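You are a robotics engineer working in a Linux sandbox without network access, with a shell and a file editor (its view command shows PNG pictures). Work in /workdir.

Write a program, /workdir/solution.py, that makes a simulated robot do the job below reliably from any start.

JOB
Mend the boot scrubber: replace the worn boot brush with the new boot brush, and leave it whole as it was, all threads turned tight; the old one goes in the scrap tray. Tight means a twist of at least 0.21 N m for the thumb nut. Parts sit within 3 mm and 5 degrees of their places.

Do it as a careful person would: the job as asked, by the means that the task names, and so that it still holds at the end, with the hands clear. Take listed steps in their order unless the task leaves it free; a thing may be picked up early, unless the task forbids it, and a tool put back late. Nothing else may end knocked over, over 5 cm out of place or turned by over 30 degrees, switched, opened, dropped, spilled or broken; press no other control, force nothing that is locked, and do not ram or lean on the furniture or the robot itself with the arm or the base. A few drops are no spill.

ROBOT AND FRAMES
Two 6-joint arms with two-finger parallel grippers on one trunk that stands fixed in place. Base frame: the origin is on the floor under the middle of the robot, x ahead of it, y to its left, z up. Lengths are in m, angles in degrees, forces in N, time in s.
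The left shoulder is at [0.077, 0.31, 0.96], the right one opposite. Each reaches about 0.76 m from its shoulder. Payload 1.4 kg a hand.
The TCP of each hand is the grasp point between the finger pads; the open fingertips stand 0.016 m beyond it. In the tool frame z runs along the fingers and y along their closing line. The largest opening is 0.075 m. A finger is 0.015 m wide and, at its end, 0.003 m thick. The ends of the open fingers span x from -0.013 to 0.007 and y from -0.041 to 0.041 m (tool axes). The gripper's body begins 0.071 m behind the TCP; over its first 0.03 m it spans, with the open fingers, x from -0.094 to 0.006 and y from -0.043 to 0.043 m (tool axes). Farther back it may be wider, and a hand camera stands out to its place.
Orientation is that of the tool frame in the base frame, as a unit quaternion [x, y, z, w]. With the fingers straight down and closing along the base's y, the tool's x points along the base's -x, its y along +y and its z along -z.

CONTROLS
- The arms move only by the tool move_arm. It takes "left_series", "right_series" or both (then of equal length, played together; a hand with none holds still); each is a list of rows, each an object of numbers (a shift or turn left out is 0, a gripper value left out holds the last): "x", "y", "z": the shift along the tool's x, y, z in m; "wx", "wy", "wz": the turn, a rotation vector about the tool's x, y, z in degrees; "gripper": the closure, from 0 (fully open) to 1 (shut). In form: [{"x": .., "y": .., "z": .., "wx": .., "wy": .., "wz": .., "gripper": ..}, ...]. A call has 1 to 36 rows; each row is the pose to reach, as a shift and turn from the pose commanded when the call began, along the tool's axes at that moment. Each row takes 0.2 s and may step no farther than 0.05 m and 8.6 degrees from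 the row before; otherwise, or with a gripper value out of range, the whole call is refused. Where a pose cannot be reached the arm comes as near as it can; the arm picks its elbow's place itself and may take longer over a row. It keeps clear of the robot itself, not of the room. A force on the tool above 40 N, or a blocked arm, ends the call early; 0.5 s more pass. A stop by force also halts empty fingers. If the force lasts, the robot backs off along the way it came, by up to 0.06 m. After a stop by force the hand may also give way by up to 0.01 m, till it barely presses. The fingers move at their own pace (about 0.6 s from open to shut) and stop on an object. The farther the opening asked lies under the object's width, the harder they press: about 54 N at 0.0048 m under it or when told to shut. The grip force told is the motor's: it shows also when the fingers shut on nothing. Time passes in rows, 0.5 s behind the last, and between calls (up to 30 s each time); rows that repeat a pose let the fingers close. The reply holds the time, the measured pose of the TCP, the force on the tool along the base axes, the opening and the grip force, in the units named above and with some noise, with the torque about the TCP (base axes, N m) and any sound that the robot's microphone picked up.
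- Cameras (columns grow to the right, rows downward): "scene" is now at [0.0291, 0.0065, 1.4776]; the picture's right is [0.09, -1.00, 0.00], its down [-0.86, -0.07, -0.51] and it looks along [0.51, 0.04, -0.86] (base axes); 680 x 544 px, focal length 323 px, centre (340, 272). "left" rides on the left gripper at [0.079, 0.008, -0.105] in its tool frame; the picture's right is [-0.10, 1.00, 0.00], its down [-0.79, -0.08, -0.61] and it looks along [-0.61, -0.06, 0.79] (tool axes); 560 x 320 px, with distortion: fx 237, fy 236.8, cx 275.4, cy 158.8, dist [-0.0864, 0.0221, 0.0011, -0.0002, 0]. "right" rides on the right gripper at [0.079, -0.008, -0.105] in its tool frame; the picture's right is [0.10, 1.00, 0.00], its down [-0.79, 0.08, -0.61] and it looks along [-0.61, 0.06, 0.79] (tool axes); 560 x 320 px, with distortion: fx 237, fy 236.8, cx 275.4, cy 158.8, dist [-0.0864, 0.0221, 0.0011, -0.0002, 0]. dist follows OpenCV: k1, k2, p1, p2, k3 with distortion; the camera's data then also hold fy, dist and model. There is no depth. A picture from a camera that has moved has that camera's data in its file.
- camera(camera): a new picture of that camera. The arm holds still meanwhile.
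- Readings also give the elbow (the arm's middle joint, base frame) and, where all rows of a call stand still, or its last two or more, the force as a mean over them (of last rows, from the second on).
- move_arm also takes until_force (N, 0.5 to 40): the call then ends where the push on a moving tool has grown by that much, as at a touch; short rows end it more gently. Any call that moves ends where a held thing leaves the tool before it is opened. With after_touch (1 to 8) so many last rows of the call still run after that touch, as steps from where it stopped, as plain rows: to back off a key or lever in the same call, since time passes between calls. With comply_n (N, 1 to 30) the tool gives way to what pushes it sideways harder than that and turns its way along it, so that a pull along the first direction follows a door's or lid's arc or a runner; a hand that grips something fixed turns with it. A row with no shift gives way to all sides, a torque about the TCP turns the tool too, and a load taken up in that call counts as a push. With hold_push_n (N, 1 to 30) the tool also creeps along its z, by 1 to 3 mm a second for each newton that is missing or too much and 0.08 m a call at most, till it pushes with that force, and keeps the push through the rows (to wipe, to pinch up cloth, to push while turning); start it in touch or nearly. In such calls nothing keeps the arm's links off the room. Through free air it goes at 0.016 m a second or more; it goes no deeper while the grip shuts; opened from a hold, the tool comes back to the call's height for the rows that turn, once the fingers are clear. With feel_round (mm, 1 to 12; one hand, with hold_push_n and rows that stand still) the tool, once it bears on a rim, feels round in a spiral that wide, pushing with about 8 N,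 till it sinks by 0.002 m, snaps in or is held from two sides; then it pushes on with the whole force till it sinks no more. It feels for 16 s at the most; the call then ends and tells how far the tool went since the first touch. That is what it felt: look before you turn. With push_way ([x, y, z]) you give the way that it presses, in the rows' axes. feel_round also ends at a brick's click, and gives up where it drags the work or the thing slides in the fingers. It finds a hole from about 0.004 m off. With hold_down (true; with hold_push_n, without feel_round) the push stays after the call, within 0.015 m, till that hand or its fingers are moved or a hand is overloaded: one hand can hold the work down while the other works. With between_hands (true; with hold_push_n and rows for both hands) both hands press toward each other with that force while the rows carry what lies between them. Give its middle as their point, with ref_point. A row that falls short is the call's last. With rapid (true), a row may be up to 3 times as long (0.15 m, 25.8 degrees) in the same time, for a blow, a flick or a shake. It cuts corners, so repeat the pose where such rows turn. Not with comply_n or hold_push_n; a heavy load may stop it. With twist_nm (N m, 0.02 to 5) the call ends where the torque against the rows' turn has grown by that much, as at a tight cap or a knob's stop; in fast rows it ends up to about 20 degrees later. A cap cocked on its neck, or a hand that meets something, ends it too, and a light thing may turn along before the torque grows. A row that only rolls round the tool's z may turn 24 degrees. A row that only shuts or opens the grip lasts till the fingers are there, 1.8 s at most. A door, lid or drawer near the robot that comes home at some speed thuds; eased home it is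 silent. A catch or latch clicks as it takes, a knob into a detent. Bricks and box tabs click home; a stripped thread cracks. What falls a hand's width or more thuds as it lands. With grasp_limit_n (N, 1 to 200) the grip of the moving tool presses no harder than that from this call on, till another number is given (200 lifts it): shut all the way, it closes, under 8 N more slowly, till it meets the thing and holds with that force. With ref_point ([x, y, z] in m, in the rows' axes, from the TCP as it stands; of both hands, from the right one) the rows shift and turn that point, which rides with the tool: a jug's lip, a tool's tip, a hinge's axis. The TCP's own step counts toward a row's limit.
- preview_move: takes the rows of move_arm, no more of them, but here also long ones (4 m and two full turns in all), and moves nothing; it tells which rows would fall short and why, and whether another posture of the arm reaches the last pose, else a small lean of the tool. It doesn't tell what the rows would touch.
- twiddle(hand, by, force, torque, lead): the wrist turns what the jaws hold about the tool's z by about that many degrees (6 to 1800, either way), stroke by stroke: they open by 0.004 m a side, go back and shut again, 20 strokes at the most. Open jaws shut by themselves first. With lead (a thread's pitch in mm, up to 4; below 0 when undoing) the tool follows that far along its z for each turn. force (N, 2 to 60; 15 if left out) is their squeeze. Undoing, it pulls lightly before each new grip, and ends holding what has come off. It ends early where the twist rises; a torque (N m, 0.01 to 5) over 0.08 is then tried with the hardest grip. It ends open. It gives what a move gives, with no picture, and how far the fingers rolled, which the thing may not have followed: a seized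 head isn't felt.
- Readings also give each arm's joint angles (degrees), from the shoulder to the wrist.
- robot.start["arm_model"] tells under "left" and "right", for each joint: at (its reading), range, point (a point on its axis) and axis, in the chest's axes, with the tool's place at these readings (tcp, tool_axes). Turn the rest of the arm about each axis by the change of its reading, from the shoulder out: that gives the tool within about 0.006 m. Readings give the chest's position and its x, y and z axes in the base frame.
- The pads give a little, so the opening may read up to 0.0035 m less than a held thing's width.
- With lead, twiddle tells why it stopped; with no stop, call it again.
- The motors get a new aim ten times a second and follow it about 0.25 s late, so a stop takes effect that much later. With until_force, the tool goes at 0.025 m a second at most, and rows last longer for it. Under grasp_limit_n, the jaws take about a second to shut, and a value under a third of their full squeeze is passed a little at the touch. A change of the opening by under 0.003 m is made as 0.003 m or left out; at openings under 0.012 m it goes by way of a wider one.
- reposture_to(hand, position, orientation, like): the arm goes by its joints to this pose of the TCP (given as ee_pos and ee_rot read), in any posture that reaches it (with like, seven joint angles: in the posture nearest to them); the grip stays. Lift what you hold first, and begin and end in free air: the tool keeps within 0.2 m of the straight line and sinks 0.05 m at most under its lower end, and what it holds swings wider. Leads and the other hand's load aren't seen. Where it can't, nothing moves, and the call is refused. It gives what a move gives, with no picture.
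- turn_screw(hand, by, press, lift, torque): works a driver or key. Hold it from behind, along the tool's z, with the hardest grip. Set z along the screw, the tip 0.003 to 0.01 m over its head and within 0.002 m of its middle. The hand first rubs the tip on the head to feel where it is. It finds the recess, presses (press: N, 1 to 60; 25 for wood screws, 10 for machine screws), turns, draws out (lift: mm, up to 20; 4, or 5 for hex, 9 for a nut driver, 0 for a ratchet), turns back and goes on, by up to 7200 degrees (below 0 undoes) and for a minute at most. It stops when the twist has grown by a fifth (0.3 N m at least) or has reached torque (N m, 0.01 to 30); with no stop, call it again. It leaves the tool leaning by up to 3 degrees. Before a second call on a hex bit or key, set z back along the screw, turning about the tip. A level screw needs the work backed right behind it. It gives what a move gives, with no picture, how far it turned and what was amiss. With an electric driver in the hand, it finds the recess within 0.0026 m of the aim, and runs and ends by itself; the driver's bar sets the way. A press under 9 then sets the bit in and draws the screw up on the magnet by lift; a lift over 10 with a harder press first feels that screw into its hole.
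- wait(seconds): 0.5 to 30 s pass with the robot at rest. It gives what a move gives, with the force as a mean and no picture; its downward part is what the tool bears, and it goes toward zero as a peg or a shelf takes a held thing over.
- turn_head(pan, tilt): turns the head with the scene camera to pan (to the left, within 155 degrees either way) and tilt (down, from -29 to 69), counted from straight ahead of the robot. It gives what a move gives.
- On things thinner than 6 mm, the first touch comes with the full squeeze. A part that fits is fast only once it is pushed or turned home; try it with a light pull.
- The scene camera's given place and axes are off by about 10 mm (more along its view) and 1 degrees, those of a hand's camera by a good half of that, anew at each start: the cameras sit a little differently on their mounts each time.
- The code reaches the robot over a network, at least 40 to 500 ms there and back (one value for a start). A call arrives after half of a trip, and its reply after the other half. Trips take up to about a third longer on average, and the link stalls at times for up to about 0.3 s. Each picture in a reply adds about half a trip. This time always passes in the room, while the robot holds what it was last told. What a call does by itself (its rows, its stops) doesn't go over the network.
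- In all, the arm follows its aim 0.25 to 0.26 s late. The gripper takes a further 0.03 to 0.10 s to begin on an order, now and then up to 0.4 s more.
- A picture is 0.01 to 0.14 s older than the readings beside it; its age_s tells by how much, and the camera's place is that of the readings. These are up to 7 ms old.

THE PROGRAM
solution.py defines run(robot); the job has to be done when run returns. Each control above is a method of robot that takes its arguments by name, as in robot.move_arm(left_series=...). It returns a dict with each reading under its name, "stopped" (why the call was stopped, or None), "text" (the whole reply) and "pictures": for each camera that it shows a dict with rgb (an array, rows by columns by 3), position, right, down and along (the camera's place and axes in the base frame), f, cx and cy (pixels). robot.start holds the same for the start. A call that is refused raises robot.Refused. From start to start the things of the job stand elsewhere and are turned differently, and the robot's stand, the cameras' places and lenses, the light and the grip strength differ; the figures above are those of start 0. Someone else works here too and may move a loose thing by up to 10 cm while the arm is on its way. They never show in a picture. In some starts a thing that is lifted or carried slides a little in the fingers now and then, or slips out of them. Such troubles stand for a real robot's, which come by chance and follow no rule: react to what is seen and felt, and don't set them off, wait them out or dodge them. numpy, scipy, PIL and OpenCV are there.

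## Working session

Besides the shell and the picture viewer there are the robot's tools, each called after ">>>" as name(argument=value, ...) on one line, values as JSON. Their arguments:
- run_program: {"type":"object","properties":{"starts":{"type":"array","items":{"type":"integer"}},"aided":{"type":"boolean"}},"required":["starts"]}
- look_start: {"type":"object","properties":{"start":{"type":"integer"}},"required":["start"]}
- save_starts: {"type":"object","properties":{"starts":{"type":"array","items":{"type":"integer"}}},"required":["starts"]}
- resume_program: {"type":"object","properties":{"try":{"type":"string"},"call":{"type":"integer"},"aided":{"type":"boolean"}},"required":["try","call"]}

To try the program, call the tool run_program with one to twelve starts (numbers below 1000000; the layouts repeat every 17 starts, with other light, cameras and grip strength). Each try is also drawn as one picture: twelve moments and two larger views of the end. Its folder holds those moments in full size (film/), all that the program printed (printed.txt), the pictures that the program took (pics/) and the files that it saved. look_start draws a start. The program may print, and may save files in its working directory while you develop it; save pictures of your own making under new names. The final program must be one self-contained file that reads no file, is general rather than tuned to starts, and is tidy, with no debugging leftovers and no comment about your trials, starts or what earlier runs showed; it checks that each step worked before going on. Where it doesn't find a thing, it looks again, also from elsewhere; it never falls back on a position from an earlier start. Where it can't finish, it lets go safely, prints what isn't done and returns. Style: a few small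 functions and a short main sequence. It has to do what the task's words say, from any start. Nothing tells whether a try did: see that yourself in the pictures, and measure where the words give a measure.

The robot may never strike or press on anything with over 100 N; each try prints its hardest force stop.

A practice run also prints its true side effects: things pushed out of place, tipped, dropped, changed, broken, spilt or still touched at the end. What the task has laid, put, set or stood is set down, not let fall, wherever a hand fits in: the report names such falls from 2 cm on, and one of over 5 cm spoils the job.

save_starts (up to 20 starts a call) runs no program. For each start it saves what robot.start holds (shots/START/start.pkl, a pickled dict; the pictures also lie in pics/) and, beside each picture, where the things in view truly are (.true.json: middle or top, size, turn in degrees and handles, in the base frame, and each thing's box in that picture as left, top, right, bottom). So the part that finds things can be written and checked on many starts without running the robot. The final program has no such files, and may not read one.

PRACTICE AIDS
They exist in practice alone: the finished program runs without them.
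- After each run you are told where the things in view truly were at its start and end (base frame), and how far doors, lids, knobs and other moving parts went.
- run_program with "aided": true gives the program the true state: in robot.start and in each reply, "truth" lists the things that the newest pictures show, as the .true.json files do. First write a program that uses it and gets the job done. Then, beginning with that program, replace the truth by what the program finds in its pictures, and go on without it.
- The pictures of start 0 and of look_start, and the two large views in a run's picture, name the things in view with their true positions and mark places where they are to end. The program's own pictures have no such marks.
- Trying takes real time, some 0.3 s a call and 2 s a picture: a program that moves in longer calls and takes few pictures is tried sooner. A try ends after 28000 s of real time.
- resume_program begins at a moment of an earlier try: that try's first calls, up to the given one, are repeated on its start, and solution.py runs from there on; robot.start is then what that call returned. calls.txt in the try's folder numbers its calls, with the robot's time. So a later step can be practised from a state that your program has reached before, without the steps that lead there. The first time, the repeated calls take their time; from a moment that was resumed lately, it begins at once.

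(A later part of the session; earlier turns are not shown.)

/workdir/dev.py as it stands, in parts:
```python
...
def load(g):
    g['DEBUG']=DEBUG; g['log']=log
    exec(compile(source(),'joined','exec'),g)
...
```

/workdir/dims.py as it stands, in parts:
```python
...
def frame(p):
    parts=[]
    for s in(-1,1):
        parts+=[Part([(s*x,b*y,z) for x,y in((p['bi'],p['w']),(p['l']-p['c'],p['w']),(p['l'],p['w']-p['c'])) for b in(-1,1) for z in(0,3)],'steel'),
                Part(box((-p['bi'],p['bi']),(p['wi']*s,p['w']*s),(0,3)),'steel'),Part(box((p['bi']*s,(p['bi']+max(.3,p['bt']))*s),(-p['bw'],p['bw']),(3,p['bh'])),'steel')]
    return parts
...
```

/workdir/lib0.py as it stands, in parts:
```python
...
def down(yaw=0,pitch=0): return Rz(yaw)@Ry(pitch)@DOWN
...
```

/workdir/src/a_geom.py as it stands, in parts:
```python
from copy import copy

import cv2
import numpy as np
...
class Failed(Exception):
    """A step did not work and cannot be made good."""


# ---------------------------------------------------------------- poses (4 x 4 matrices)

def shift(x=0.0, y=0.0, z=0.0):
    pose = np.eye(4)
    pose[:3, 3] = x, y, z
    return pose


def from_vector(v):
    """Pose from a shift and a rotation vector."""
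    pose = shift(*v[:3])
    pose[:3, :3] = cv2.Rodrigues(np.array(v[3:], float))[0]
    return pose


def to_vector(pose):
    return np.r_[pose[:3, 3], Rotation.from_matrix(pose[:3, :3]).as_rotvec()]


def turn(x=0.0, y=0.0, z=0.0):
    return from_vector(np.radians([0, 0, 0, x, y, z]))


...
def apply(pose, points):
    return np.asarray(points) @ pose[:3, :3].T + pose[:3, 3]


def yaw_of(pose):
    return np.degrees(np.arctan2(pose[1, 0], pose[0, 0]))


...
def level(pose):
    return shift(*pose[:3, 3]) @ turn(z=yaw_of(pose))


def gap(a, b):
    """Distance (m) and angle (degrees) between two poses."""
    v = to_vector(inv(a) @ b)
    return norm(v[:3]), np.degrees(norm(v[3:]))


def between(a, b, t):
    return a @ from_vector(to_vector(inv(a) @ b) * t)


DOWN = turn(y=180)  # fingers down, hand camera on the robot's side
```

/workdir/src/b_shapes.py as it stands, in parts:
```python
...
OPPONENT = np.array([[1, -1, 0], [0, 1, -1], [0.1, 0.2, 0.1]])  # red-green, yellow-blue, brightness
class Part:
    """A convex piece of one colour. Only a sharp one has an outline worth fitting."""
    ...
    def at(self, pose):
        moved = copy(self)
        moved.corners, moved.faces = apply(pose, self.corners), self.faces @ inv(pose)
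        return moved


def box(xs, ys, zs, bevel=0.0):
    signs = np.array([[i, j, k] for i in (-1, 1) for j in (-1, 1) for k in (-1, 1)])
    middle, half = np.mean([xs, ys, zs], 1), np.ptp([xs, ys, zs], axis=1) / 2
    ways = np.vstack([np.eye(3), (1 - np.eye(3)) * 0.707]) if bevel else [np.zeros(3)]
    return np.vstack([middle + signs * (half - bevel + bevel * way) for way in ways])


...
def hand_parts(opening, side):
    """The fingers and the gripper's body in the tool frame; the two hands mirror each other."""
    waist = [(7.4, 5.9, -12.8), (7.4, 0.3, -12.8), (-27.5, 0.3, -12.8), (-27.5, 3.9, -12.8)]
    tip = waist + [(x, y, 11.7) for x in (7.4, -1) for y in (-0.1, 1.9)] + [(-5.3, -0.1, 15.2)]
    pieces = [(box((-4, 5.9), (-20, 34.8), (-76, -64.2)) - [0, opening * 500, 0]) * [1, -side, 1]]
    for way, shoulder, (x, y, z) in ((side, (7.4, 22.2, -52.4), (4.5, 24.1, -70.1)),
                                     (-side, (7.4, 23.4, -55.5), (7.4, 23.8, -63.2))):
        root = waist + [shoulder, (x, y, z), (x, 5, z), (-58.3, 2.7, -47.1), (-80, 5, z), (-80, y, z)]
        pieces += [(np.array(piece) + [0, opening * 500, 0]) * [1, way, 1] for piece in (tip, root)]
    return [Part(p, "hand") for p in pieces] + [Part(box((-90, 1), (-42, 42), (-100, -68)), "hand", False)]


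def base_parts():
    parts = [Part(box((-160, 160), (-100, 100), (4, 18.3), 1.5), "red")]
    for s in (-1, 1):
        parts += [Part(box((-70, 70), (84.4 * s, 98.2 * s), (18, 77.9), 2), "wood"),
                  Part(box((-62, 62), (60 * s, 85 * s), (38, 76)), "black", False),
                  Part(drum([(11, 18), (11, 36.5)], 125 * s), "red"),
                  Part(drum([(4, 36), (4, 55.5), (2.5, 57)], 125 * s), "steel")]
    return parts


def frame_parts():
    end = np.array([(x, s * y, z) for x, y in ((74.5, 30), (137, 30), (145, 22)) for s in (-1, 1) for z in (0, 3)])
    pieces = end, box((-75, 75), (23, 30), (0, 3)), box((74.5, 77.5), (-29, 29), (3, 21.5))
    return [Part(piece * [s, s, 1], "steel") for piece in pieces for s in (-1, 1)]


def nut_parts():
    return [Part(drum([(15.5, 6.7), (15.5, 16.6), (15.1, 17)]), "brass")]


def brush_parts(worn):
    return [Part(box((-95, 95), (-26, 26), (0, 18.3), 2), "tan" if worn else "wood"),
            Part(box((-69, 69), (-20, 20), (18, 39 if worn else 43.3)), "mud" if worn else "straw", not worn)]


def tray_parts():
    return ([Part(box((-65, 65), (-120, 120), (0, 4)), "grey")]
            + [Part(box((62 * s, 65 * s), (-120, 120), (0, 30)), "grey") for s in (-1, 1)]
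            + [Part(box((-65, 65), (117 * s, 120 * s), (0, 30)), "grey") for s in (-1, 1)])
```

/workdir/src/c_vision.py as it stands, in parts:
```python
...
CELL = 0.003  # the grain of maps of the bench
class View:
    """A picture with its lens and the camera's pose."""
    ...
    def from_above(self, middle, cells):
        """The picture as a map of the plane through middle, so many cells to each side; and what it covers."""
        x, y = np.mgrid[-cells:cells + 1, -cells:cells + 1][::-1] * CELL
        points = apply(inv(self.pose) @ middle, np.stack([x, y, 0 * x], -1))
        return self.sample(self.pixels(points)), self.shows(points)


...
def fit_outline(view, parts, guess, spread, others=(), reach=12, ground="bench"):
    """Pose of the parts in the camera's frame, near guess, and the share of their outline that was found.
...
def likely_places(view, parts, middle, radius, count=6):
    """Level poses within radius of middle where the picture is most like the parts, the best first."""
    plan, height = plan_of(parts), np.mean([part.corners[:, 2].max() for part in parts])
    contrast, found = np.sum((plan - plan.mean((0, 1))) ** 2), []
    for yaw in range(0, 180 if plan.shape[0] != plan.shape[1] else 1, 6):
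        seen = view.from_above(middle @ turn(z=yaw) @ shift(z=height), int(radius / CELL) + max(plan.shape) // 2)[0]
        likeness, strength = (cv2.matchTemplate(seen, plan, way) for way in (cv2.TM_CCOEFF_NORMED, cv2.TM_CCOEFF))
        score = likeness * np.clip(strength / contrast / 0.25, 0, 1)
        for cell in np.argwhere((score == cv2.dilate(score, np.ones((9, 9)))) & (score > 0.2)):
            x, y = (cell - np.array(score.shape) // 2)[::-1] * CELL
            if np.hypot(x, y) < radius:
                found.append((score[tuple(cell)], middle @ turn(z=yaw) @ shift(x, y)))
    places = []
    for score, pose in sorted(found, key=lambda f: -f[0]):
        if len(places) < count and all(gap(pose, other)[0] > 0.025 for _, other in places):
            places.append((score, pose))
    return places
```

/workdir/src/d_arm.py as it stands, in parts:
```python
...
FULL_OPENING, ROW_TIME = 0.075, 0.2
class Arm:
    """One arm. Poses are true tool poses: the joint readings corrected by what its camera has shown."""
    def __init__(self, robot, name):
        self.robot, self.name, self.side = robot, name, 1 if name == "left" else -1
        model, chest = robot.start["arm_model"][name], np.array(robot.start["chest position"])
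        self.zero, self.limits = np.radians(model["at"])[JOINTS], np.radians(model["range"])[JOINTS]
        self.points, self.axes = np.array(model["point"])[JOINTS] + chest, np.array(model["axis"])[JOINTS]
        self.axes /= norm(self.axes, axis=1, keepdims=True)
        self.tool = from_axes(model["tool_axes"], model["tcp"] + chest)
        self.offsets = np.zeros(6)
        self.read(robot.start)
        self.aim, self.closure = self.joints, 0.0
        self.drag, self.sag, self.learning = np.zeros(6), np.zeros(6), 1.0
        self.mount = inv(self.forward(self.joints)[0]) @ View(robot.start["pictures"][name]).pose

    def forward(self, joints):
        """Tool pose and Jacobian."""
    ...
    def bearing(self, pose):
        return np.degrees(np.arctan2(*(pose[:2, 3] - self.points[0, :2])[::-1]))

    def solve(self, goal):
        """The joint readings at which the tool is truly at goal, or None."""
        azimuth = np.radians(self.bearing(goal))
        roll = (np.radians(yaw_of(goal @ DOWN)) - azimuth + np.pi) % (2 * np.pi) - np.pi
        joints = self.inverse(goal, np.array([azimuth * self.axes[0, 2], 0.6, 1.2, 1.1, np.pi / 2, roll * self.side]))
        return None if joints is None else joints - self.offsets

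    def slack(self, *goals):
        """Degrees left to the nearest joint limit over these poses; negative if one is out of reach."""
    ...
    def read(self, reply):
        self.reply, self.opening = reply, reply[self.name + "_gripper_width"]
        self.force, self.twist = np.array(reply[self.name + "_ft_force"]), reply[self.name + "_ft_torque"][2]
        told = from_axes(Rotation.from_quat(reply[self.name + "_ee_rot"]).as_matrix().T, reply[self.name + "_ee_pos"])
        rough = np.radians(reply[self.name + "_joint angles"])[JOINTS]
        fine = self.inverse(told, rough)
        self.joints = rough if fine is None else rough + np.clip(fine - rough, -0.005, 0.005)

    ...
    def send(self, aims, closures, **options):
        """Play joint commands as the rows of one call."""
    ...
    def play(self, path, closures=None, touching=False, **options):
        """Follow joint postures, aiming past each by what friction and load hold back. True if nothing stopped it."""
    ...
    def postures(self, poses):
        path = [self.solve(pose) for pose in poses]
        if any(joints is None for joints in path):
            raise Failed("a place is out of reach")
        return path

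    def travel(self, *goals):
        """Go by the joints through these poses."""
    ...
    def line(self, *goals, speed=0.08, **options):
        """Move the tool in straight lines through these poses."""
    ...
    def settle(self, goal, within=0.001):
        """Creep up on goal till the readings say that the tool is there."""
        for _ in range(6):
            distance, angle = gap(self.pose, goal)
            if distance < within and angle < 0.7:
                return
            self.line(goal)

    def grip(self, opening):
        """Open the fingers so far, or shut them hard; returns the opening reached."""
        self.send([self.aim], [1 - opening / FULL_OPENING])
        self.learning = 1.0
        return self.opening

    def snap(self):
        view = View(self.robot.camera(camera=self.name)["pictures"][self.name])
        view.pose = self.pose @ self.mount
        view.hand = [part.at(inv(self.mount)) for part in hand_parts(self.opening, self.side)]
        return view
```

View /workdir/tmp/m2.png

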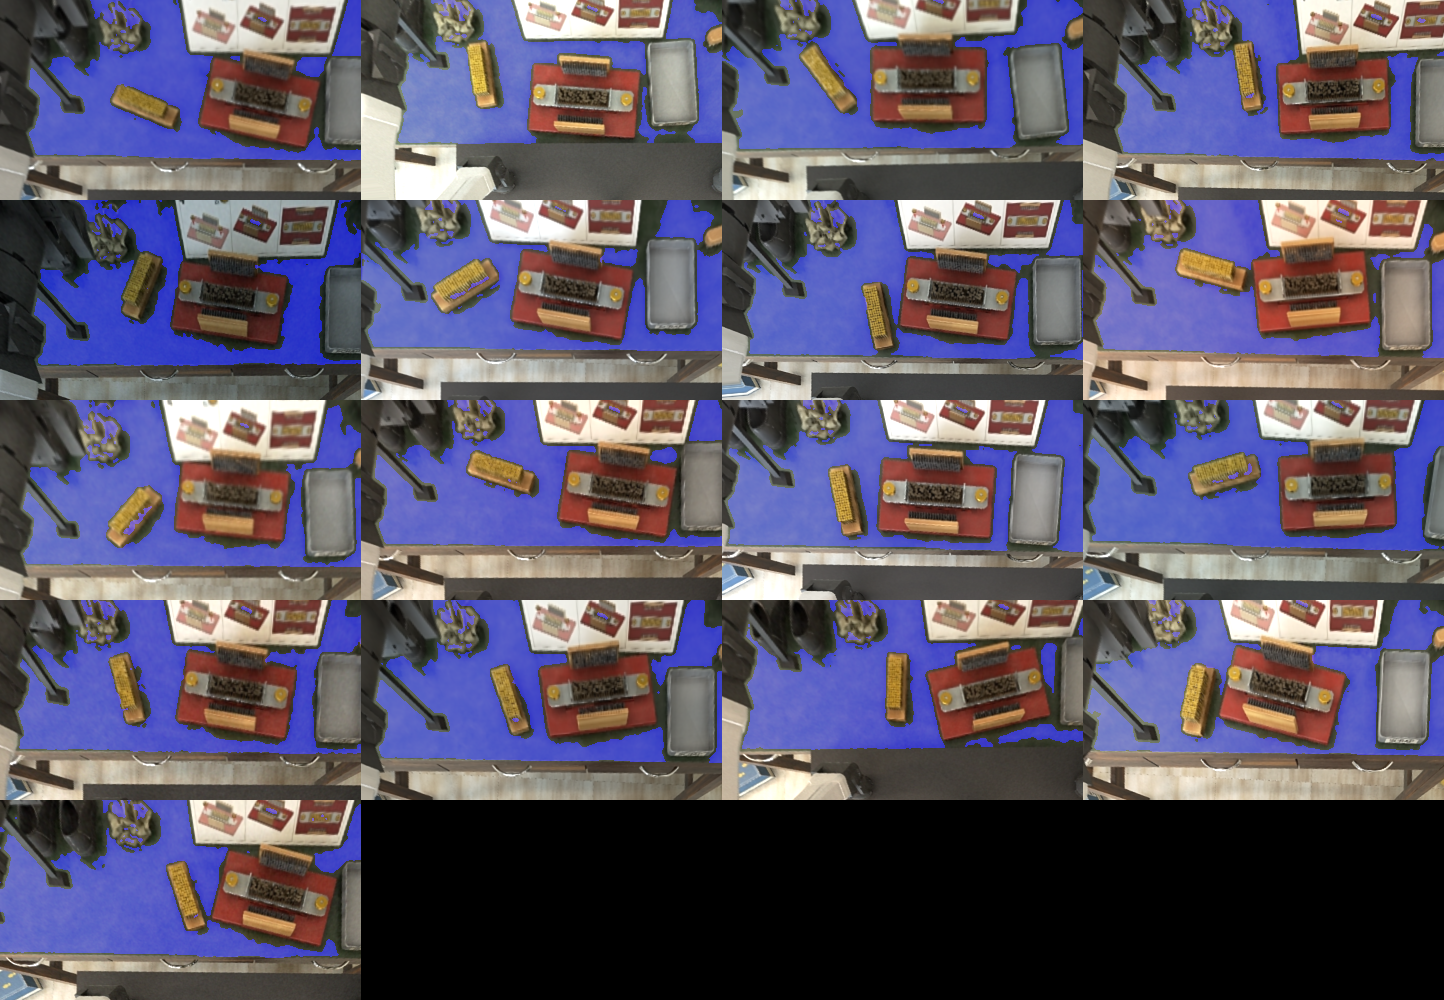

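```bash
cd /workdir && rm src/h_nuts.py && python - <<'E'
s=open('src/a_geom.py').read()
s=s.replace("from copy import copy\n","from copy import copy\nfrom itertools import product\n")
s=s.replace('''    """A step did not work and cannot be made good."""
''','''    """A step did not work and cannot be made good."""


class Mishap(Failed):
    """A step did not work; it can be tried again after a new look."""
''')
open('src/a_geom.py','w').write(s)

s=open('src/b_shapes.py').read()
s=s.replace('''def box(xs''','''def skin(parts):
    """Points along the edges of the parts, some millimetres apart."""
    sides = [part.corners[corners[:2]] for part in parts for corners in ConvexHull(part.corners).simplices]
    return np.vstack([np.linspace(a, b, int(norm(a - b) / 0.006) + 2) for a, b in sides])


def box(xs''',1)
s=s.replace('''    return [Part(p, "hand") for p in pieces] + [Part(box((-90, 1), (-42, 42), (-100, -68)), "hand", False)]''',
'''    body = box((-90, 1), (-42, 42), (-100, -68)), box((60, 100), (-25, 25), (-135, -115))
    return [Part(piece, "hand") for piece in pieces] + [Part(piece, "hand", False) for piece in body]''')
s=s.replace('''(4, 18.3), 1.5), "red")]''','''(4, 18.3), 1.5), "red"),
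             Part(box((-100, 100), (-31, 31), (18, 23.5)), "red", False)]''')
open('src/b_shapes.py','w').write(s)

s=open('src/c_vision.py').read()
s=s.replace("places.append((score, pose))\n    return places","places.append((score, pose))\n    return places").rstrip()+'''


def bare_bench(view, middle, cells):
    """A map of how far each spot of the plain green bench top is from anything else."""
    seen, covered = view.from_above(middle, cells)
    rgb = seen @ inv(OPPONENT).T / np.percentile(view.rgb, 88, axis=(0, 1))
    tone = cv2.GaussianBlur(np.log(np.maximum(rgb, 0.01)), (0, 0), 1.5)
    green = covered & (tone @ [-0.5, 1, -0.5] > 0.06)
    rough = cv2.morphologyEx(tone.mean(2), cv2.MORPH_GRADIENT, np.ones((3, 3))) > 0.13
    bare = green & ~rough & (abs(tone - np.median(tone[green], 0)).max(2) < 0.4)
    return cv2.distanceTransform(cv2.medianBlur(np.uint8(bare), 5), cv2.DIST_L2, 5) * CELL


'''
open('src/c_vision.py','w').write(s)

s=open('src/d_arm.py').read()
s=s.replace("self.aim, self.closure = self.joints, 0.0","self.aim, self.closure, self.load, self.grasp = self.joints, 0.0, None, None")
s=s.replace('''    def grip(self''','''    def relax(self):
        """Stop pressing on whatever the tool touches."""
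        self.drag = np.zeros(6)
        self.play([self.joints], touching=True, slack=True)

    def grip(self''') if 0 else s
s=s.replace('''    def grip(self''','''    def relax(self):
        """Stop pressing on whatever the tool touches."""
        self.drag = np.zeros(6)
        self.send([self.joints + self.sag], [self.closure])

    def grip(self''')
s=s.replace('''        raise Failed("a place is out of reach")''','''        raise Mishap("a place is out of reach")''').replace('raise Failed("a place','raise Mishap("a place')
s=s.replace('''        view.hand = [part''','''        if self.load:
            self.load.pose = self.pose @ inv(self.grasp)
        view.hand = [part''')
s=s.replace('''    def solve(self''','''    def roll(self, pose):
        """How far a tool pose is turned from the arm's own direction."""
        return (yaw_of(pose @ DOWN) - self.bearing(pose) + 180) % 360 - 180

    def solve(self''')
s=s.replace('''        azimuth = np.radians(self.bearing(goal))
        roll = (np.radians(yaw_of(goal @ DOWN)) - azimuth + np.pi) % (2 * np.pi) - np.pi
''','''        azimuth, roll = np.radians([self.bearing(goal), self.roll(goal)])
''')
open('src/d_arm.py','w').write(s)
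E
cat > src/e_world.py <<'E'
# ---------------------------------------------------------------- what is known of the bench

BENCH = 0.78
WORK_AREA = shift(0.42, 0.1, BENCH) @ turn(z=180)
PLATE_TOP, BRUSH_SEAT, FRAME_SEAT, NUT_SEAT = 0.0183, 0.019, 0.037, 0.040
STUD_SPAN, PITCH, THREAD_LENGTH = 0.125, 0.00125, 0.0075
# doubt about a pose, in mm and degrees along and about the thing's own axes
ROUGHLY, CLOSELY, IN_HAND = (15, 15, 8, 2, 2, 5), (4, 4, 3, 1, 1, 1.5), (4, 0.7, 2, 1, 4, 0.7)


class Thing:
    """Something on the bench; its origin is the middle of its foot.

    It is gripped across its width, at the height hold and at one of the offsets along it."""

    def __init__(self, name, parts, width=0.0, hold=0.0, offsets=(0,), turns=(0, 180)):
        self.name, self.parts, self.skin = name, parts, skin(parts)
        self.width, self.hold, self.offsets, self.turns = width, hold, offsets, turns
        self.opening = min(width + 0.018, FULL_OPENING)
        self.pose, self.host = shift(x=-5), None


class Place:
    """Where a thing is to go: on a host, or on the bench. It goes in by depth; a snug place is felt for."""

    def __init__(self, host, offset, depth=0.0, snug=False):
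        self.host, self.offset, self.depth, self.snug = host, offset, depth, snug

    @property
    def pose(self):
        return self.host.pose @ self.offset if self.host else self.offset

    def turned(self, angle):
        return Place(self.host, self.offset @ turn(z=angle), self.depth, self.snug)


class World:
    def __init__(self, robot):
        self.robot, self.head_error = robot, np.eye(4)
        self.arms = Arm(robot, "left"), Arm(robot, "right")
        self.base, self.tray = Thing("scrubber", base_parts()), Thing("scrap tray", tray_parts())
        self.frame = Thing("scraper frame", frame_parts(), 0.06, 0.003)
        self.worn, self.new = (Thing(age + " brush", brush_parts(age == "worn"), 0.052, 0.0155, np.arange(-3, 4) * 0.02)
                               for age in ("worn", "new"))
        self.nuts = [Thing(side + " nut", nut_parts(), 0.031, 0.0115, turns=range(0, 360, 20))
                     for side in ("left", "right")]
        self.things = [self.base, self.tray, self.frame, self.worn, self.new] + self.nuts
        self.seats = {self.frame: shift(z=FRAME_SEAT), self.worn: shift(z=BRUSH_SEAT),
                      self.nuts[0]: shift(-STUD_SPAN, 0, NUT_SEAT), self.nuts[1]: shift(STUD_SPAN, 0, NUT_SEAT)}
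        for thing, seat in self.seats.items():
            thing.pose, thing.host = self.base.pose @ seat, self.base

    def group(self, thing):
        return [other for other in self.things if other is thing or other.host is thing]

    def move(self, thing, pose):
        """Note a new pose of a thing; what rests on it goes along."""
        change = pose @ inv(thing.pose)
        for other in self.group(thing):
            other.pose = change @ other.pose

    def shape(self, things, origin):
        return [part.at(inv(origin) @ thing.pose) for thing in things for part in thing.parts]

    def besides(self, thing):
        return [other for other in self.things if other not in self.group(thing)]

    def room(self, points, thing):
        """How far the points are from all other things; negative inside one."""
        return min((points @ part.faces[:, :3].T + part.faces[:, 3]).max(1).min()
                   for part in self.shape(self.besides(thing), np.eye(4)))

    def match(self, view, thing, guess, spread, reach):
        seen, share = fit_outline(view, self.shape(self.group(thing), thing.pose), inv(view.pose) @ guess, spread,
                                  self.shape(self.besides(thing), view.pose) + view.hand, reach)
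        DEBUG("look", thing.name, round(share, 2), to_vector(inv(guess) @ view.pose @ seen) * ([1000] * 3 + [57.3] * 3))
        return view.pose @ seen, share

    def fit(self, view, thing, spread, reach):
        """Correct a thing's pose from a picture. False if it isn't seen there."""
        pose, share = self.match(view, thing, thing.pose, spread, reach)
        if share > 0.45:
            self.move(thing, pose)
        return share > 0.45

    def search(self, view, thing, middle, radius):
        """Look for a thing all round middle, on the bench or on other things. False if it isn't seen."""
        parts, found = self.shape(self.group(thing), thing.pose), []
        twins = [other for other in self.besides(thing) if other.width == thing.width != 0]
        for height in (0, PLATE_TOP, NUT_SEAT, 0.06) if thing.width else (0,):
            plane = shift(*middle[:2, 3], BENCH + height) @ turn(z=yaw_of(middle))
            for likeness, guess in likely_places(view, parts, plane, radius):
                room = self.room(apply(guess, thing.skin), thing)
                if -0.008 < room < (0.012 if height else 9) and all(gap(guess, t.pose)[0] > 0.025 for t in twins):
                    pose, share = self.match(view, thing, guess, ROUGHLY, 10)
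                    if share > 0.45 and likeness + share > 1:
                        found.append((likeness + share, pose))
                    DEBUG("cand", height, round(likeness, 2), round(share, 2), pose[:3, 3] * 1000)
        if found:
            self.move(thing, max(found, key=lambda f: f[0])[1])
        return bool(found)


E
cat > src/g_calibrate.py <<'E'
# ---------------------------------------------------------------- looking about

PAD = shift(-0.0025, 0, 0.008)  # the spot on the finger pads that takes hold
CRUISE = BENCH + 0.125  # an empty hand travels at this height


def hand_at(place, yaw=0.0, lean=0.0):
    """Tool pose with the pads at a place: turned to yaw, then leaning about the closing line, camera side down."""
    return shift(*place[:3, 3]) @ turn(z=yaw) @ turn(y=-lean) @ DOWN @ inv(PAD)


def at_height(pose, z):
    return shift(z=z - pose[2, 3]) @ pose


def rise(arm, z=CRUISE):
    if arm.pose[2, 3] < z - 0.01:
        arm.line(at_height(arm.pose, z), speed=0.12)


def go_home(arm, y=0.32):
    goal = hand_at(shift(0.26, y * arm.side, 1.02))
    if gap(arm.pose, goal)[0] > 0.04:
        rise(arm)
        arm.travel(goal)


def take_turn(world, arm):
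    """Get the other arm out of this one's way, and this one up from the bench."""
    for other in world.arms:
        if other is not arm and other.pose[1, 3] * other.side < 0.4:
            go_home(other)
    rise(arm)


def hover(arm, place, roll=0.0, lean=0.0):
    """Go to a place in the air, leaning more if the arm's reach asks for it. False if it is out of reach."""
    for more in range(lean, 50, 5):
        pose = hand_at(place, arm.bearing(place) + roll, more)
        if arm.slack(pose) > 3:
            return arm.travel(pose)
    return False


def head_view(world, pan=12):
    for arm in world.arms:
        go_home(arm, 0.55 if arm.side > 0 else 0.38)
    world.robot.turn_head(pan=pan, tilt=56)
    view = View(world.robot.camera(camera="scene")["pictures"]["scene"])
    view.pose = world.head_error @ view.pose
    return view


def find(world, thing):
    """Search for a thing with the nearer hand's camera and the head's, from one side after another."""
    known = thing.pose[0, 3] > 0
    middle = thing.pose if known else WORK_AREA
    arm = world.arms[int(middle[1, 3] < 0)]
    for roll, pan in ((0, 12), (50, -10), (-50, 35)):
        if known or roll:
            take_turn(world, arm)
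            if hover(arm, at_height(middle, CRUISE + 0.06), roll, 10) and world.search(arm.snap(), thing, middle, 0.2):
                return
        if world.search(head_view(world, pan), thing, WORK_AREA, 0.55):
            return
    raise Failed(f"the {thing.name} is nowhere to be seen")


def look(world, arm, thing, spread, reach):
    """Correct the poses of a thing's host and of the thing by the hand's camera."""
    view = arm.snap()
    if thing.host and world.fit(view, thing.host, spread, reach):
        spread, reach = CLOSELY, 8
    return world.fit(view, thing, spread, reach)


def free_places(world, thing):
    """Places on the bare bench for a thing, turned much as it lies now; roomy and near ones first."""
    cells, middle = 200, WORK_AREA @ shift(y=-0.1)
    room, found = bare_bench(head_view(world), middle, cells), []
    spots = np.argwhere(room[::4, ::4] > 0.04)[:, ::-1] * 4
    for angle in range(-30, 31, 10):
        yaw = yaw_of(thing.pose) + angle
        outline = np.unique(np.int32(apply(turn(z=yaw - yaw_of(middle)), thing.skin)[:, :2] / CELL), axis=0)
        x, y = np.clip(spots[:, None] + outline, 0, 2 * cells).T
        for spot, margin in zip(spots, room[y, x].min(0)):
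            pose = middle @ shift(*(spot - cells) * CELL) @ turn(z=yaw - yaw_of(middle))
            if margin > 0.015:
                found.append((gap(pose, thing.pose)[0] - 8 * min(margin, 0.05) + abs(angle) / 1000, pose))
    return [Place(None, pose) for _, pose in sorted(found, key=lambda f: f[0])]


# ---------------------------------------------------------------- getting to know the arms

def find_camera_mount(arm):
    """Where the hand camera truly sits, from how it sees its own fingers in front of the wall."""
    rise(arm, 1.0)
    go_home(arm)
    for lean in (80, 95, 65):
        arm.travel(hand_at(shift(0.40, 0.3 * arm.side, 1.15), 0, lean))
        view = arm.snap()
        fits = [fit_outline(view, hand_parts(arm.opening, arm.side), shift(x, y) @ inv(arm.mount),
                            (8, 8, 8, 0.5, 0.5, 0.5), reach=24, ground="wall")
                for x, y in product((-0.009, 0, 0.009), repeat=2)]
        seen, share = max(fits, key=lambda fit: fit[1])
        seen, share = fit_outline(view, hand_parts(arm.opening, arm.side), seen, (5, 5, 5, 0.3, 0.3, 0.3), ground="wall")
        DEBUG("mount", share, to_vector(inv(arm.mount) @ inv(seen)) * 1000)
        if share > 0.75:
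            arm.mount = inv(seen)
            return
    raise Failed(f"the {arm.name} hand's camera does not show its fingers")


def find_joint_offsets(world, arm):
    """What the joint readings are off by, from how the scrubber looks from several postures."""
    base, sightings = world.base, []
    first = at_height(level(base.pose), BENCH)
    go_home(arm)
    take_turn(world, arm)
    for u, v, z, lean, roll in ((.08, -.06, .16, 15, 0), (.16, -.02, .14, 15, -50), (.04, -.02, .14, 5, 45),
                                (.10, -.03, .14, 35, 25), (.125, 0, .11, 10, -25)):
        if not hover(arm, first @ shift(-u * arm.side, v, z), roll * arm.side, lean):
            continue
        view = arm.snap()
        tries = [world.match(view, base, base.pose @ shift(x, y), (20, 20, 20, 6, 6, 6), 24)
                 for x, y in product((0,) if sightings else (-0.03, 0, 0.03), repeat=2)]
        pose, share = max(tries, key=lambda t: t[1])
        if share < 0.6:
            continue
        sightings.append((arm.joints, inv(arm.pose) @ pose))

        def misses(x):
            gaps = [to_vector(inv(arm.forward(joints + x[:6])[0] @ seen) @ first @ from_vector(x[6:]))
                    for joints, seen in sightings]
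            return np.r_[np.ravel(gaps / np.repeat([.001, .004], 3)), x[:6] / .03, x[6:] / [.015, .015, .002, .001, .001, .03]]

        best = least_squares(misses, np.zeros(12), loss="soft_l1")
        arm.offsets = best.x[:6]
        world.move(base, first @ from_vector(best.x[6:]))
        DEBUG("cal", np.degrees(arm.offsets), best.x[6:] * 1000, np.abs(best.fun[:-12]).max())
    if len(sightings) < 3:
        raise Failed(f"the {arm.name} hand's camera does not find the scrubber")


def get_ready(world):
    for arm in world.arms:
        find_camera_mount(arm)
    find(world, world.base)
    seen = world.base.pose
    for arm in world.arms:
        find_joint_offsets(world, arm)
    world.head_error = world.base.pose @ inv(seen)
    find(world, world.tray)
    find(world, world.new)


E
cat > src/h_carry.py <<'E'
# ---------------------------------------------------------------- picking up and putting down

def holds(arm, thing):
    return abs(arm.opening - thing.width) < 0.004


def carry(arm, *goals, **options):
    """Move the hand with its load in straight lines."""
    if not arm.line(*goals, **options) or not holds(arm, arm.load):
        raise Mishap(f"the {arm.load.name} slipped or met something")


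def carrying_height(thing, start, end):
    """Just over the studs for a nut's short way, else over the side brushes."""
    return BENCH + (0.066 if thing.width < 0.04 and gap(start, end)[0] < 0.1 else 0.088)


def fits_hand(world, arm, thing, pose):
    """Whether the arm reaches this tool pose and has room there to open its fingers."""
    return (arm.slack(pose, at_height(pose, CRUISE)) > 4
            and world.room(apply(pose, skin(hand_parts(thing.opening, arm.side))), thing) > 0.002)


def routes(world, arm, thing, starts, grasp, place):
    """The start poses and turned places between which the arm can carry a thing, the easiest first."""
    def effort(start, end):
        return gap(start, end.pose)[1] + abs(arm.roll(start @ grasp)) + abs(arm.roll(end.pose @ grasp))

    ends = [end for end in map(place.turned, thing.turns) if starts and fits_hand(world, arm, thing, end.pose @ grasp)]
    for start, end in sorted(product(starts, ends), key=lambda route: effort(*route)):
        way = [at_height(between(start, end.pose, t), BENCH + 0.088) @ grasp for t in np.linspace(0.1, 0.9, 6)]
        if arm.slack(*way) > 2:
            yield start, end


def plan(world, thing, place):
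    """An arm, a grasp (the tool's pose in the thing's frame) and the thing's pose to go with it; or None."""
    def effort(arm, lean, offset):
        return abs(lean - 3) + 400 * abs(offset) - 50 * arm.side * (thing.pose[1, 3] + place.pose[1, 3])

    for arm, lean, offset in sorted(product(world.arms, range(-25, 36, 5), thing.offsets), key=lambda w: effort(*w)):
        grasp = hand_at(shift(offset, 0, thing.hold), 0, lean)
        starts = [thing.pose @ turn(z=angle) for angle in thing.turns]
        starts = [start for start in starts if fits_hand(world, arm, thing, start @ grasp)]
        for start, _ in routes(world, arm, thing, starts, grasp, place):
            DEBUG("plan", thing.name, arm.name, lean, offset, arm.roll(start @ grasp), arm.roll(_.pose @ grasp))
            return arm, grasp, start
    return None


def take(arm, thing):
    """Note that the shut fingers hold the thing."""
    if not holds(arm, thing):
        raise Mishap(f"the fingers missed the {thing.name}")
    arm.load, arm.grasp, thing.host = thing, inv(thing.pose) @ arm.pose, None


def pick(world, thing, place):
    """Grip a thing in a way that lets it be put in its place; returns the arm."""
    way = plan(world, thing, place)
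    if not way:
        raise Failed(f"neither arm can bring the {thing.name} to its place")
    arm, grasp, thing.pose = way
    take_turn(world, arm)
    arm.grip(thing.opening)
    arm.travel(at_height(thing.pose @ grasp, CRUISE))
    if not look(world, arm, thing, ROUGHLY, 24):
        raise Mishap(f"the {thing.name} is not where it was")
    arm.line(shift(z=0.035) @ thing.pose @ grasp)
    if not look(world, arm, thing, CLOSELY, 12):
        raise Mishap(f"the {thing.name} is not where it was")
    arm.settle(shift(z=0.014) @ thing.pose @ grasp, 0.0015)
    arm.line(thing.pose @ grasp, speed=0.03, touching=True)
    arm.grip(0)
    take(arm, thing)
    return arm


def circle(arm, goal, radius):
    """Press toward goal while going round it, rocking a little about the upright."""
    angles = np.linspace(0, 4 * np.pi, 17)
    sizes = radius * np.minimum(1, 1.7 * np.sin(angles / 4))
    carry(arm, *[shift(*(goal[:3, 3] + [r * np.cos(a), r * np.sin(a), 0])) @ turn(z=300 * r * np.sin(1.5 * a))
                 @ shift(*-goal[:3, 3]) @ goal for a, r in zip(angles, sizes)], touching=True)


def lower(arm, goal, radii=()):
    """Press lightly down to goal, circling ever wider where the load is held up. True if it got there."""
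    radii = list(radii)
    while True:
        left = arm.pose[2, 3] - goal[2, 3]
        below = shift(z=max(left - 0.007, -0.004)) @ goal
        carry(arm, below, speed=0.02, touching=True)
        DEBUG("lower", round(left * 1000, 1), (arm.pose[:3, 3] - goal[:3, 3]) * 1000)
        if arm.pose[2, 3] - goal[2, 3] < 0.0035:
            return True
        if arm.pose[2, 3] - goal[2, 3] > left - 0.003:
            if not radii:
                return False
            circle(arm, shift(z=-0.006) @ at_height(goal, arm.pose[2, 3]), radii.pop(0))


def line_up(world, arm, place, height):
    """Hold the load so high over its place, by a picture that shows both."""
    arm.settle(shift(z=height) @ place.pose @ arm.grasp, 0.0015)
    view = arm.snap()
    if place.host:
        world.fit(view, place.host, CLOSELY, 8)
    if world.fit(view, arm.load, IN_HAND, 10):
        arm.grasp = inv(arm.load.pose) @ arm.pose


def carry_over(world, arm, place):
    """Lift the load and carry it over its place; returns that place, turned to suit the arm."""
    thing, start = arm.load, arm.pose @ inv(arm.grasp)
    height = carrying_height(thing, start, place.pose)
    carry(arm, at_height(start, height) @ arm.grasp, speed=0.04)
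    if world.fit(arm.snap(), thing, IN_HAND, 14):
        arm.grasp = inv(thing.pose) @ arm.pose
    for _ in range(3):
        _, place = next(routes(world, arm, thing, [thing.pose], arm.grasp, place), (None, None))
        if not place:
            raise Mishap(f"the {thing.name} is held awkwardly")
        carry(arm, at_height(place.pose, height) @ arm.grasp, speed=0.12)
        view, before = arm.snap(), place.pose
        if place.host and not world.fit(view, place.host, ROUGHLY, 20):
            if not world.search(view, place.host, place.host.pose, 0.13):
                find(world, place.host)
        elif gap(before, place.pose)[0] < 0.02:
            return place
    raise Mishap(f"the place of the {thing.name} is not to be seen")


def release(arm):
    arm.relax()
    arm.grip(arm.load.opening)
    arm.load = None
    rise(arm)


def put(world, arm, place):
    """Set the load down in its place and see that it lies there."""
    thing, place = arm.load, carry_over(world, arm, place)
    for _ in range(4):
        for height in (0.016, 0.005) if place.snug else (0.012,):
            line_up(world, arm, place, place.depth + height)
        goal = place.pose @ arm.grasp
        arm.settle(shift(z=place.depth + 0.004) @ goal, 0.0008 if place.snug else 0.003)
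        DEBUG("aligned", (arm.pose[:3, 3] - goal[:3, 3]) * 1000)
        if lower(arm, goal, (0.003, 0.004, 0.005) if place.snug else ()) or not place.snug:
            break
        carry(arm, shift(z=place.depth + 0.012) @ goal, speed=0.04)
    else:
        raise Mishap(f"the {thing.name} does not go into its place")
    if place.snug:
        circle(arm, shift(z=-0.006) @ at_height(goal, arm.pose[2, 3]), 0.003)
    release(arm)
    thing.pose, thing.host = place.pose, place.host
    seen = look(world, arm, thing, CLOSELY if place.snug else ROUGHLY, 12)
    astray = norm(apply(thing.pose, thing.skin) - apply(place.pose, thing.skin), axis=1).max()
    DEBUG("put", thing.name, seen, round(astray * 1000, 1))
    if not seen or astray > (0.005 if place.snug else 0.025):
        raise Mishap(f"the {thing.name} does not lie in its place")


def let_go(arm):
    """Set down what the hand may hold, right where it is, and rise."""
    if arm.load:
        try:
            lower(arm, at_height(arm.pose, BENCH))
        except Mishap:
            pass
        arm.load.pose = arm.pose @ inv(arm.grasp)
        release(arm)
    elif arm.closure > 0.9:
        arm.grip(FULL_OPENING)
    rise(arm)


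def bring(world, thing, place):
    """Move a thing to a place; after any mishap, find it and begin again."""
    for _ in range(8):
        try:
            arm = next((arm for arm in world.arms if arm.load is thing), None) or pick(world, thing, place)
            return put(world, arm, place)
        except Mishap as mishap:
            print(f"Trying again: {mishap}.")
            DEBUG("MISHAP", mishap)
            for arm in world.arms:
                let_go(arm)
            thing.host = None
            find(world, thing)
    raise Failed(f"the {thing.name} is not in its place")


def set_aside(world, thing):
    place = next((place for place in free_places(world, thing)[:400:8] if plan(world, thing, place)), None)
    if not place:
        raise Failed(f"there is no room for the {thing.name}")
    DEBUG("aside", place.pose[:3, 3], yaw_of(place.pose))
    bring(world, thing, place)


E
cat > src/i_nuts.py <<'E'
# ---------------------------------------------------------------- the thumb nuts

TIGHT = 0.65  # N m as read; the joints' friction makes up to 0.25 of it
THREAD_ANGLE = 360 * THREAD_LENGTH / PITCH


def on_nut(nut, yaw, lean, lift=0.0):
    return hand_at(nut.pose @ shift(z=nut.hold + lift), yaw, lean)


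def plan_strokes(world, nut):
    """The arm and lean that give a wide stroke about the nut, and that stroke's yaws, anticlockwise."""
    ways = []
    for arm, lean in product(world.arms, range(0, 31, 5)):
        run = []
        for yaw in arm.bearing(nut.pose) + np.linspace(-100, 100, 13):
            run = run + [yaw] if arm.slack(on_nut(nut, yaw, lean), on_nut(nut, yaw, lean, 0.04)) > 3 else []
            if len(run) > 3:
                ways.append((2.5 * len(run) - lean + 100 * arm.side * nut.pose[1, 3], arm, lean, run))
    if not ways:
        raise Failed(f"the {nut.name} is out of reach")
    return max(ways, key=lambda way: way[0])[1:]


def strokes(world, nut, way):
    """Grip the nut time and again at the start of a stroke (way 1 undoes); yields the arm and the stroke's poses."""
    arm, lean, yaws = plan_strokes(world, nut)
    DEBUG("strokes", arm.name, lean, yaws[0] - arm.bearing(nut.pose), yaws[-1] - arm.bearing(nut.pose))
    yaws, seat = yaws[::way], world.seats[nut]
    take_turn(world, arm)
    arm.grip(nut.opening)
    arm.travel(at_height(on_nut(nut, yaws[0], lean), CRUISE))
    for spread, reach, lift in ((ROUGHLY, 24, 0.03), (CLOSELY, 10, 0.014)):
        if not world.fit(arm.snap(), world.base, spread, reach):
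            raise Mishap("the scrubber is not where it was")
        arm.line(on_nut(nut, yaws[0], lean, lift))
    for count in range(int(2 * THREAD_ANGLE / np.ptp(yaws))):
        arm.settle(on_nut(nut, yaws[0], lean), 0.002)
        arm.grip(0)
        if not holds(arm, nut):
            raise Mishap(f"the fingers missed the {nut.name}")
        done = min((count + 1) * np.ptp(yaws) / THREAD_ANGLE, 1)
        nut.pose = world.base.pose @ seat @ shift(z=THREAD_LENGTH * (done if way > 0 else 1 - done))
        yield arm, [on_nut(nut, yaw, lean, 0.004 * way) for yaw in yaws], done
        arm.grip(nut.opening)
        arm.play(arm.postures([on_nut(nut, yaw, lean) for yaw in yaws[::-1]]), rapid=True)
    raise Mishap(f"the {nut.name} turns without end")


def unscrew(world, nut):
    """Turn the nut till it follows a light pull; the hand keeps hold of it."""
    for arm, poses, done in strokes(world, nut, 1):
        gripped = arm.pose
        arm.play(arm.postures(poses[1:]), touching=True, rapid=True)
        if done > 0.8:
            arm.line(at_height(poses[-1], gripped[2, 3] + 0.011), touching=True)
            DEBUG("pull", (arm.pose[2, 3] - gripped[2, 3]) * 1000)
            if arm.pose[2, 3] > gripped[2, 3] + 0.007:
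                nut.pose = shift(*nut.pose[:2, 3], nut.pose[2, 3] + arm.pose[2, 3] - gripped[2, 3]) @ turn(z=yaw_of(arm.pose @ DOWN))
                return take(arm, nut)
            arm.line(poses[-1], touching=True)


def wind_up(arm, poses):
    """Turn on in small steps along the stroke for as long as the nut resists; True once it is tight."""
    steps = [between(a, b, t) for a, b in zip(poses, poses[1:]) for t in (0.25, 0.5, 0.75, 1)]
    ahead = [pose for pose in steps if arm.roll(pose) < arm.roll(arm.pose) - 2]
    for pose in ahead[:14]:
        if arm.twist > TIGHT:
            break
        arm.play(arm.postures([pose]), touching=True)
    return arm.twist > TIGHT


def tighten(world, nut):
    """Run the nut down, slowly toward the end, and turn it tight."""
    for arm, poses, done in strokes(world, nut, -1):
        if done > 0.8:
            whole = arm.line(*poses[1:], touching=True, twist_nm=0.35)
        else:
            whole = arm.play(arm.postures(poses[1:]), touching=True, rapid=True, twist_nm=0.35)
        if (not whole or arm.twist > 0.4) and wind_up(arm, poses):
            DEBUG("tight", done, arm.twist)
            arm.relax()
            arm.grip(nut.opening)
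            rise(arm)
            if done < 0.7:
                raise Failed(f"the {nut.name} binds before it is down")
            return


E
cat > src/z_main.py <<'E'
# ---------------------------------------------------------------- the job

def take_off(world, nut):
    unscrew(world, nut)
    bring(world, nut, Place(world.base, shift(world.seats[nut][0, 3], -0.068, PLATE_TOP)))


def screw_on(world, nut):
    bring(world, nut, Place(world.base, world.seats[nut] @ shift(z=THREAD_LENGTH), 0.0095, snug=True))
    tighten(world, nut)


def job(world):
    base, frame, (left_nut, right_nut) = world.base, world.frame, world.nuts
    return [("find the parts", get_ready),
            ("take off the left nut", take_off, left_nut),
            ("take off the right nut", take_off, right_nut),
            ("take off the scraper frame", set_aside, frame),
            ("put the worn brush in the scrap tray", bring, world.worn, Place(world.tray, shift(z=0.004) @ turn(z=90), 0.026)),
            ("fit the new brush", bring, world.new, Place(base, shift(z=BRUSH_SEAT), 0.006, snug=True)),
            ("put the scraper frame back", bring, frame, Place(base, shift(z=FRAME_SEAT), 0.026, snug=True)),
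            ("screw the left nut tight", screw_on, left_nut),
            ("screw the right nut tight", screw_on, right_nut)]
E
cat > plantest.py <<'E'
import sys; sys.path.insert(0,'/workdir')
import pickle,glob,numpy as np,dev,cv2,mont,time
dev.load(globals()); dev.SAVE[0]=False
out=[]
def DEBUG(k,*a):
    if k in('plan',): out.append('%s %d %d %d/%d'%(a[1][0],a[2],a[3]*1000,a[4],a[5]))
for i in range(17):
    S=pickle.load(open(glob.glob('runs/01[56]_start%d/S.pkl'%(i+17))[0],'rb')); v=View(S['scene']); T={t['name']:t for t in S['truth']}
    class R: start=pickle.load(open('shots/%d/start.pkl'%i,'rb'))
    w=World(R); t0=time.time(); err=[]
    for t,k in((w.base,'scrubber base'),(w.tray,'scrap tray'),(w.new,'new boot brush')):
        ok=w.search(v,t,WORK_AREA,.55); err.append(int(norm(t.pose[:2,3]-T[k]['centre'][:2])*1000) if ok else None)
        w.move(t,shift(*T[k]['centre'][:2],.78)@turn(z=T[k]['yaw']))
    t1=time.time(); out.clear(); J=job(w)
    for n in w.nuts:
        a,l,y=plan_strokes(w,n); out.append('%s %d %d'%(a.name[0],l,np.ptp(y)))
        n.pose=w.base.pose@shift(w.seats[n][0,3],-.068,PLATE_TOP)
    w.frame.host=None;w.frame.pose=shift(-5)
    plan(w,w.worn,J[4][3]) or out.append('NO worn'); w.worn.pose=shift(-5);w.worn.host=None
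    plan(w,w.new,J[5][3]) or out.append('NO new'); w.new.pose=J[5][3].pose
    w.frame.pose=J[6][3].pose
    plan(w,w.frame,Place(None,shift(w.base.pose[0,3]-.08,.58,.78)@turn(z=-90))) or out.append('NO frame')
    for n in w.nuts: plan(w,n,Place(w.base,w.seats[n]@shift(z=.0075))) or out.append('NO nut')
    print(i,err,' | '.join(out),'%.0f %.0f'%(t1-t0,time.time()-t1))
E
python plantest.py
```

```text
0 [14, 15, 10] l 0 200 | r 0 200 | r 5 0 42/-1 | l -5 0 66/119 | l -5 0 119/46 | l 5 0 7/5 | r 5 0 -11/-4 11 2
1 [13, 14, 23] l 0 200 | r 0 200 | r 5 0 27/-20 | l 5 0 -7/-54 | l -15 0 126/30 | l 5 0 9/4 | r 5 0 -13/-3 11 1
2 [27, 41, 28] l 0 200 | r 0 200 | r 20 0 38/-12 | l 5 0 19/-62 | l 0 0 118/43 | l 5 0 1/0 | r 5 0 1/8 11 1
3 [27, 30, 29] l 0 200 | r 0 200 | r 15 0 54/0 | l 10 0 13/-51 | l 10 0 -51/48 | l 5 0 0/-4 | r 5 0 3/7 11 1
4 [11, 12, 24] l 5 200 | r 5 200 | r 35 0 41/-3 | l 20 0 -25/-72 | NO frame | l 5 0 14/73 | r 0 0 44/110 11 2
5 [4, 4, 8] l 0 200 | r 0 200 | r 25 0 33/-15 | l 5 0 -72/-71 | l 5 0 109/46 | l 5 0 -8/-8 | r 5 0 -5/1 11 2
6 [10, 12, 7] l 0 200 | r 0 200 | r 10 0 37/-8 | l 5 0 16/-59 | l -5 0 120/42 | l 5 0 6/3 | r 5 0 1/8 11 1
7 [10, 9, 13] l 0 200 | r 5 200 | r 25 0 54/-11 | l 5 0 -110/-52 | l 5 0 -52/48 | l 5 0 -2/-6 | r 5 0 2/6 11 2
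8 [9, 9, 9] l 5 200 | r 5 200 | r 35 0 47/-4 | l 25 0 -44/-66 | NO frame | l 0 0 -17/-99 | r 0 0 53/98 11 3
9 [17, 18, 18] l 0 200 | r 0 200 | r 5 0 45/0 | l 15 0 -110/-56 | NO frame | l 5 0 -6/-9 | r 5 0 -7/0 12 2
10 [8, 10, 6] l 0 200 | r 0 200 | r 15 0 35/-23 | l 5 0 1/-59 | l -5 0 121/39 | l 5 0 4/1 | r 5 0 -2/5 11 1
11 [8, 14, 21] l 0 200 | r 0 200 | r 5 0 56/0 | l 10 0 -73/-45 | l 10 0 -45/46 | l 5 0 7/1 | r 5 0 7/11 12 2
12 [8, 8, 9] l 0 200 | r 0 200 | r 15 0 40/-5 | l 5 0 7/-63 | l 0 0 117/47 | l 5 0 3/1 | r 5 0 4/11 12 1
13 [10, 9, 9] l 0 200 | r 10 100 | r 35 -20 65/-7 | l 25 0 21/-50 | l 25 0 -50/53 | l 5 0 2/-2 | r 15 0 -7/-4 11 3
14 [13, 18, 12] l 0 200 | r 0 200 | r 5 0 60/3 | l 5 0 12/-25 | l 5 0 -25/34 | l 5 0 16/6 | r 5 0 -2/0 11 1
15 [9, 12, 2] l 10 166 | l 15 100 | NO worn | l 35 60 -19/-79 | NO frame | l 15 0 -1/0 | l 15 0 11/8 13 6
16 [9, 8, 9] l 0 200 | r 0 200 | r 5 0 42/8 | l 15 0 39/-55 | NO frame | l 5 0 -4/-8 | r 5 0 -9/-1 13 2
```

```bash
cd /workdir && cat > t8.py <<'E'
import sys; sys.path.insert(0,'/workdir')
import pickle,glob,numpy as np,dev
dev.load(globals()); dev.SAVE[0]=False
for i in (4,8,9,13,15,16):
    S=pickle.load(open(glob.glob('runs/01[56]_start%d/S.pkl'%(i+17))[0],'rb')); T={t['name']:t for t in S['truth']}
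    class R: start=pickle.load(open('shots/%d/start.pkl'%i,'rb'))
    w=World(R); k='scrubber base'; w.move(w.base,shift(*T[k]['centre'][:2],.78)@turn(z=T[k]['yaw']))
    for n in w.nuts: n.pose=shift(-5)
    L,Rr=w.arms
    if i==4: print(np.degrees(L.limits).round().tolist())
    print(i,'L frame',' '.join('%d:%d/%d/%d/%d'%(l,*[L.slack(shift(z=z)@w.frame.pose@hand_at(shift(0,0,.003),0,l)) for z in(0,.051,.085)],1000*w.room(apply(w.frame.pose@hand_at(shift(0,0,.003),0,l),skin(hand_parts(.075,1))),w.frame)) for l in range(0,41,5)))
    print(i,'L frame180',' '.join('%d:%d/%d/%d/%d'%(l,*[L.slack(shift(z=z)@w.frame.pose@hand_at(shift(0,0,.003),180,l)) for z in(0,.051,.085)],1000*w.room(apply(w.frame.pose@hand_at(shift(0,0,.003),180,l),skin(hand_parts(.075,1))),w.frame)) for l in range(-35,1,5)))
    if i in(13,15):
      for u in(0,.04,.08): print(i,'R worn',u,' '.join('%d:%d/%d/%d'%(l,*[Rr.slack(shift(z=z)@w.worn.pose@hand_at(shift(u,0,.0155),180,l)) for z in(0,.069,.09)]) for l in range(20,51,5)))
E
python t8.py
```

```text
[[-148.0, 173.0], [-88.0, 118.0], [2.0, 175.0], [-88.0, 88.0], [2.0, 178.0], [-118.0, 118.0]]
4 L frame 0:8/-90/-90/8 5:13/-90/-90/8 10:18/4/-90/8 15:21/9/-90/8 20:24/13/3/6 25:27/16/7/5 30:29/19/11/5 35:31/21/13/3 40:33/23/16/2
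4 L frame180 -35:24/24/19/1 -30:23/23/17/4 -25:22/22/15/7 -20:20/20/12/7 -15:19/17/9/6 -10:17/14/6/6 -5:16/11/2/7 0:14/8/-2/8
8 L frame 0:-90/-90/-90/8 5:-90/-90/-90/8 10:6/-90/-90/8 15:16/-90/-90/8 20:21/8/-90/6 25:26/15/-90/5 30:30/20/10/5 35:34/24/16/3 40:38/28/21/2
8 L frame180 -35:16/16/16/1 -30:15/15/15/4 -25:14/14/14/7 -20:13/13/13/7 -15:12/12/8/6 -10:10/10/2/6 -5:9/7/-90/7 0:8/0/-90/8
9 L frame 0:6/-90/-90/8 5:16/1/-90/8 10:23/12/0/8 15:29/19/10/8 20:35/25/17/6 25:40/30/23/5 30:45/36/29/5 35:50/41/34/3 40:52/46/39/2
9 L frame180 -35:4/4/4/1 -30:4/4/4/4 -25:3/3/3/7 -20:3/3/3/7 -15:2/2/2/6 -10:0/0/0/6 -5:0/0/0/7 0:-1/-1/-1/8
13 L frame 0:-90/-90/-90/8 5:-90/-90/-90/8 10:-90/-90/-90/8 15:19/-90/-90/8 20:28/16/-90/6 25:36/25/16/5 30:43/33/25/5 35:50/40/33/3 40:55/47/40/2
13 L frame180 -35:-3/-3/-3/1 -30:-3/-3/-3/4 -25:-3/-3/-3/7 -20:-4/-4/-4/7 -15:-4/-4/-4/6 -10:-5/-5/-5/6 -5:-6/-6/-6/7 0:-8/-8/-90/8
13 R worn 0 20:-90/-90/-90 25:15/-90/-90 30:24/-90/-90 35:31/12/-90 40:36/21/14 45:41/27/22 50:40/33/28
13 R worn 0.04 20:16/-90/-90 25:22/-90/-90 30:27/9/-90 35:31/16/9 40:35/21/15 45:39/25/20 50:39/30/25
13 R worn 0.08 20:21/-90/-90 25:24/7/-90 30:27/12/5 35:30/16/10 40:33/19/14 45:35/22/17 50:37/24/20
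15 L frame 0:16/3/-90/8 5:17/5/-90/8 10:18/6/-90/8 15:18/6/-6/8 20:18/7/-5/6 25:18/6/-5/5 30:17/6/-5/5 35:16/5/-6/3 40:14/3/-8/2
15 L frame180 -35:14/4/-5/1 -30:15/6/-3/4 -25:17/7/-2/7 -20:18/7/-1/7 -15:18/8/-1/6 -10:18/8/-2/6 -5:18/7/-3/7 0:18/7/-4/8
15 R worn 0 20:-90/-90/-90 25:-90/-90/-90 30:-90/-90/-90 35:-90/-90/-90 40:-90/-90/-90 45:31/-90/-90 50:46/36/29
15 R worn 0.04 20:-90/-90/-90 25:-90/-90/-90 30:-90/-90/-90 35:26/-90/-90 40:44/28/-90 45:55/46/41 50:57/57/53
15 R worn 0.08 20:-90/-90/-90 25:-90/-90/-90 30:39/-90/-90 35:50/35/30 40:59/46/42 45:58/56/52 50:55/55/55
16 L frame 0:-90/-90/-90/8 5:12/-90/-90/8 10:21/8/-90/8 15:27/16/6/8 20:34/23/15/6 25:39/29/22/5 30:45/35/28/5 35:50/41/34/3 40:53/46/39/2
16 L frame180 -35:3/3/3/1 -30:2/2/2/4 -25:2/2/2/7 -20:1/1/1/7 -15:0/0/0/6 -10:0/0/0/6 -5:-1/-1/-1/7 0:-3/-3/-3/8
```

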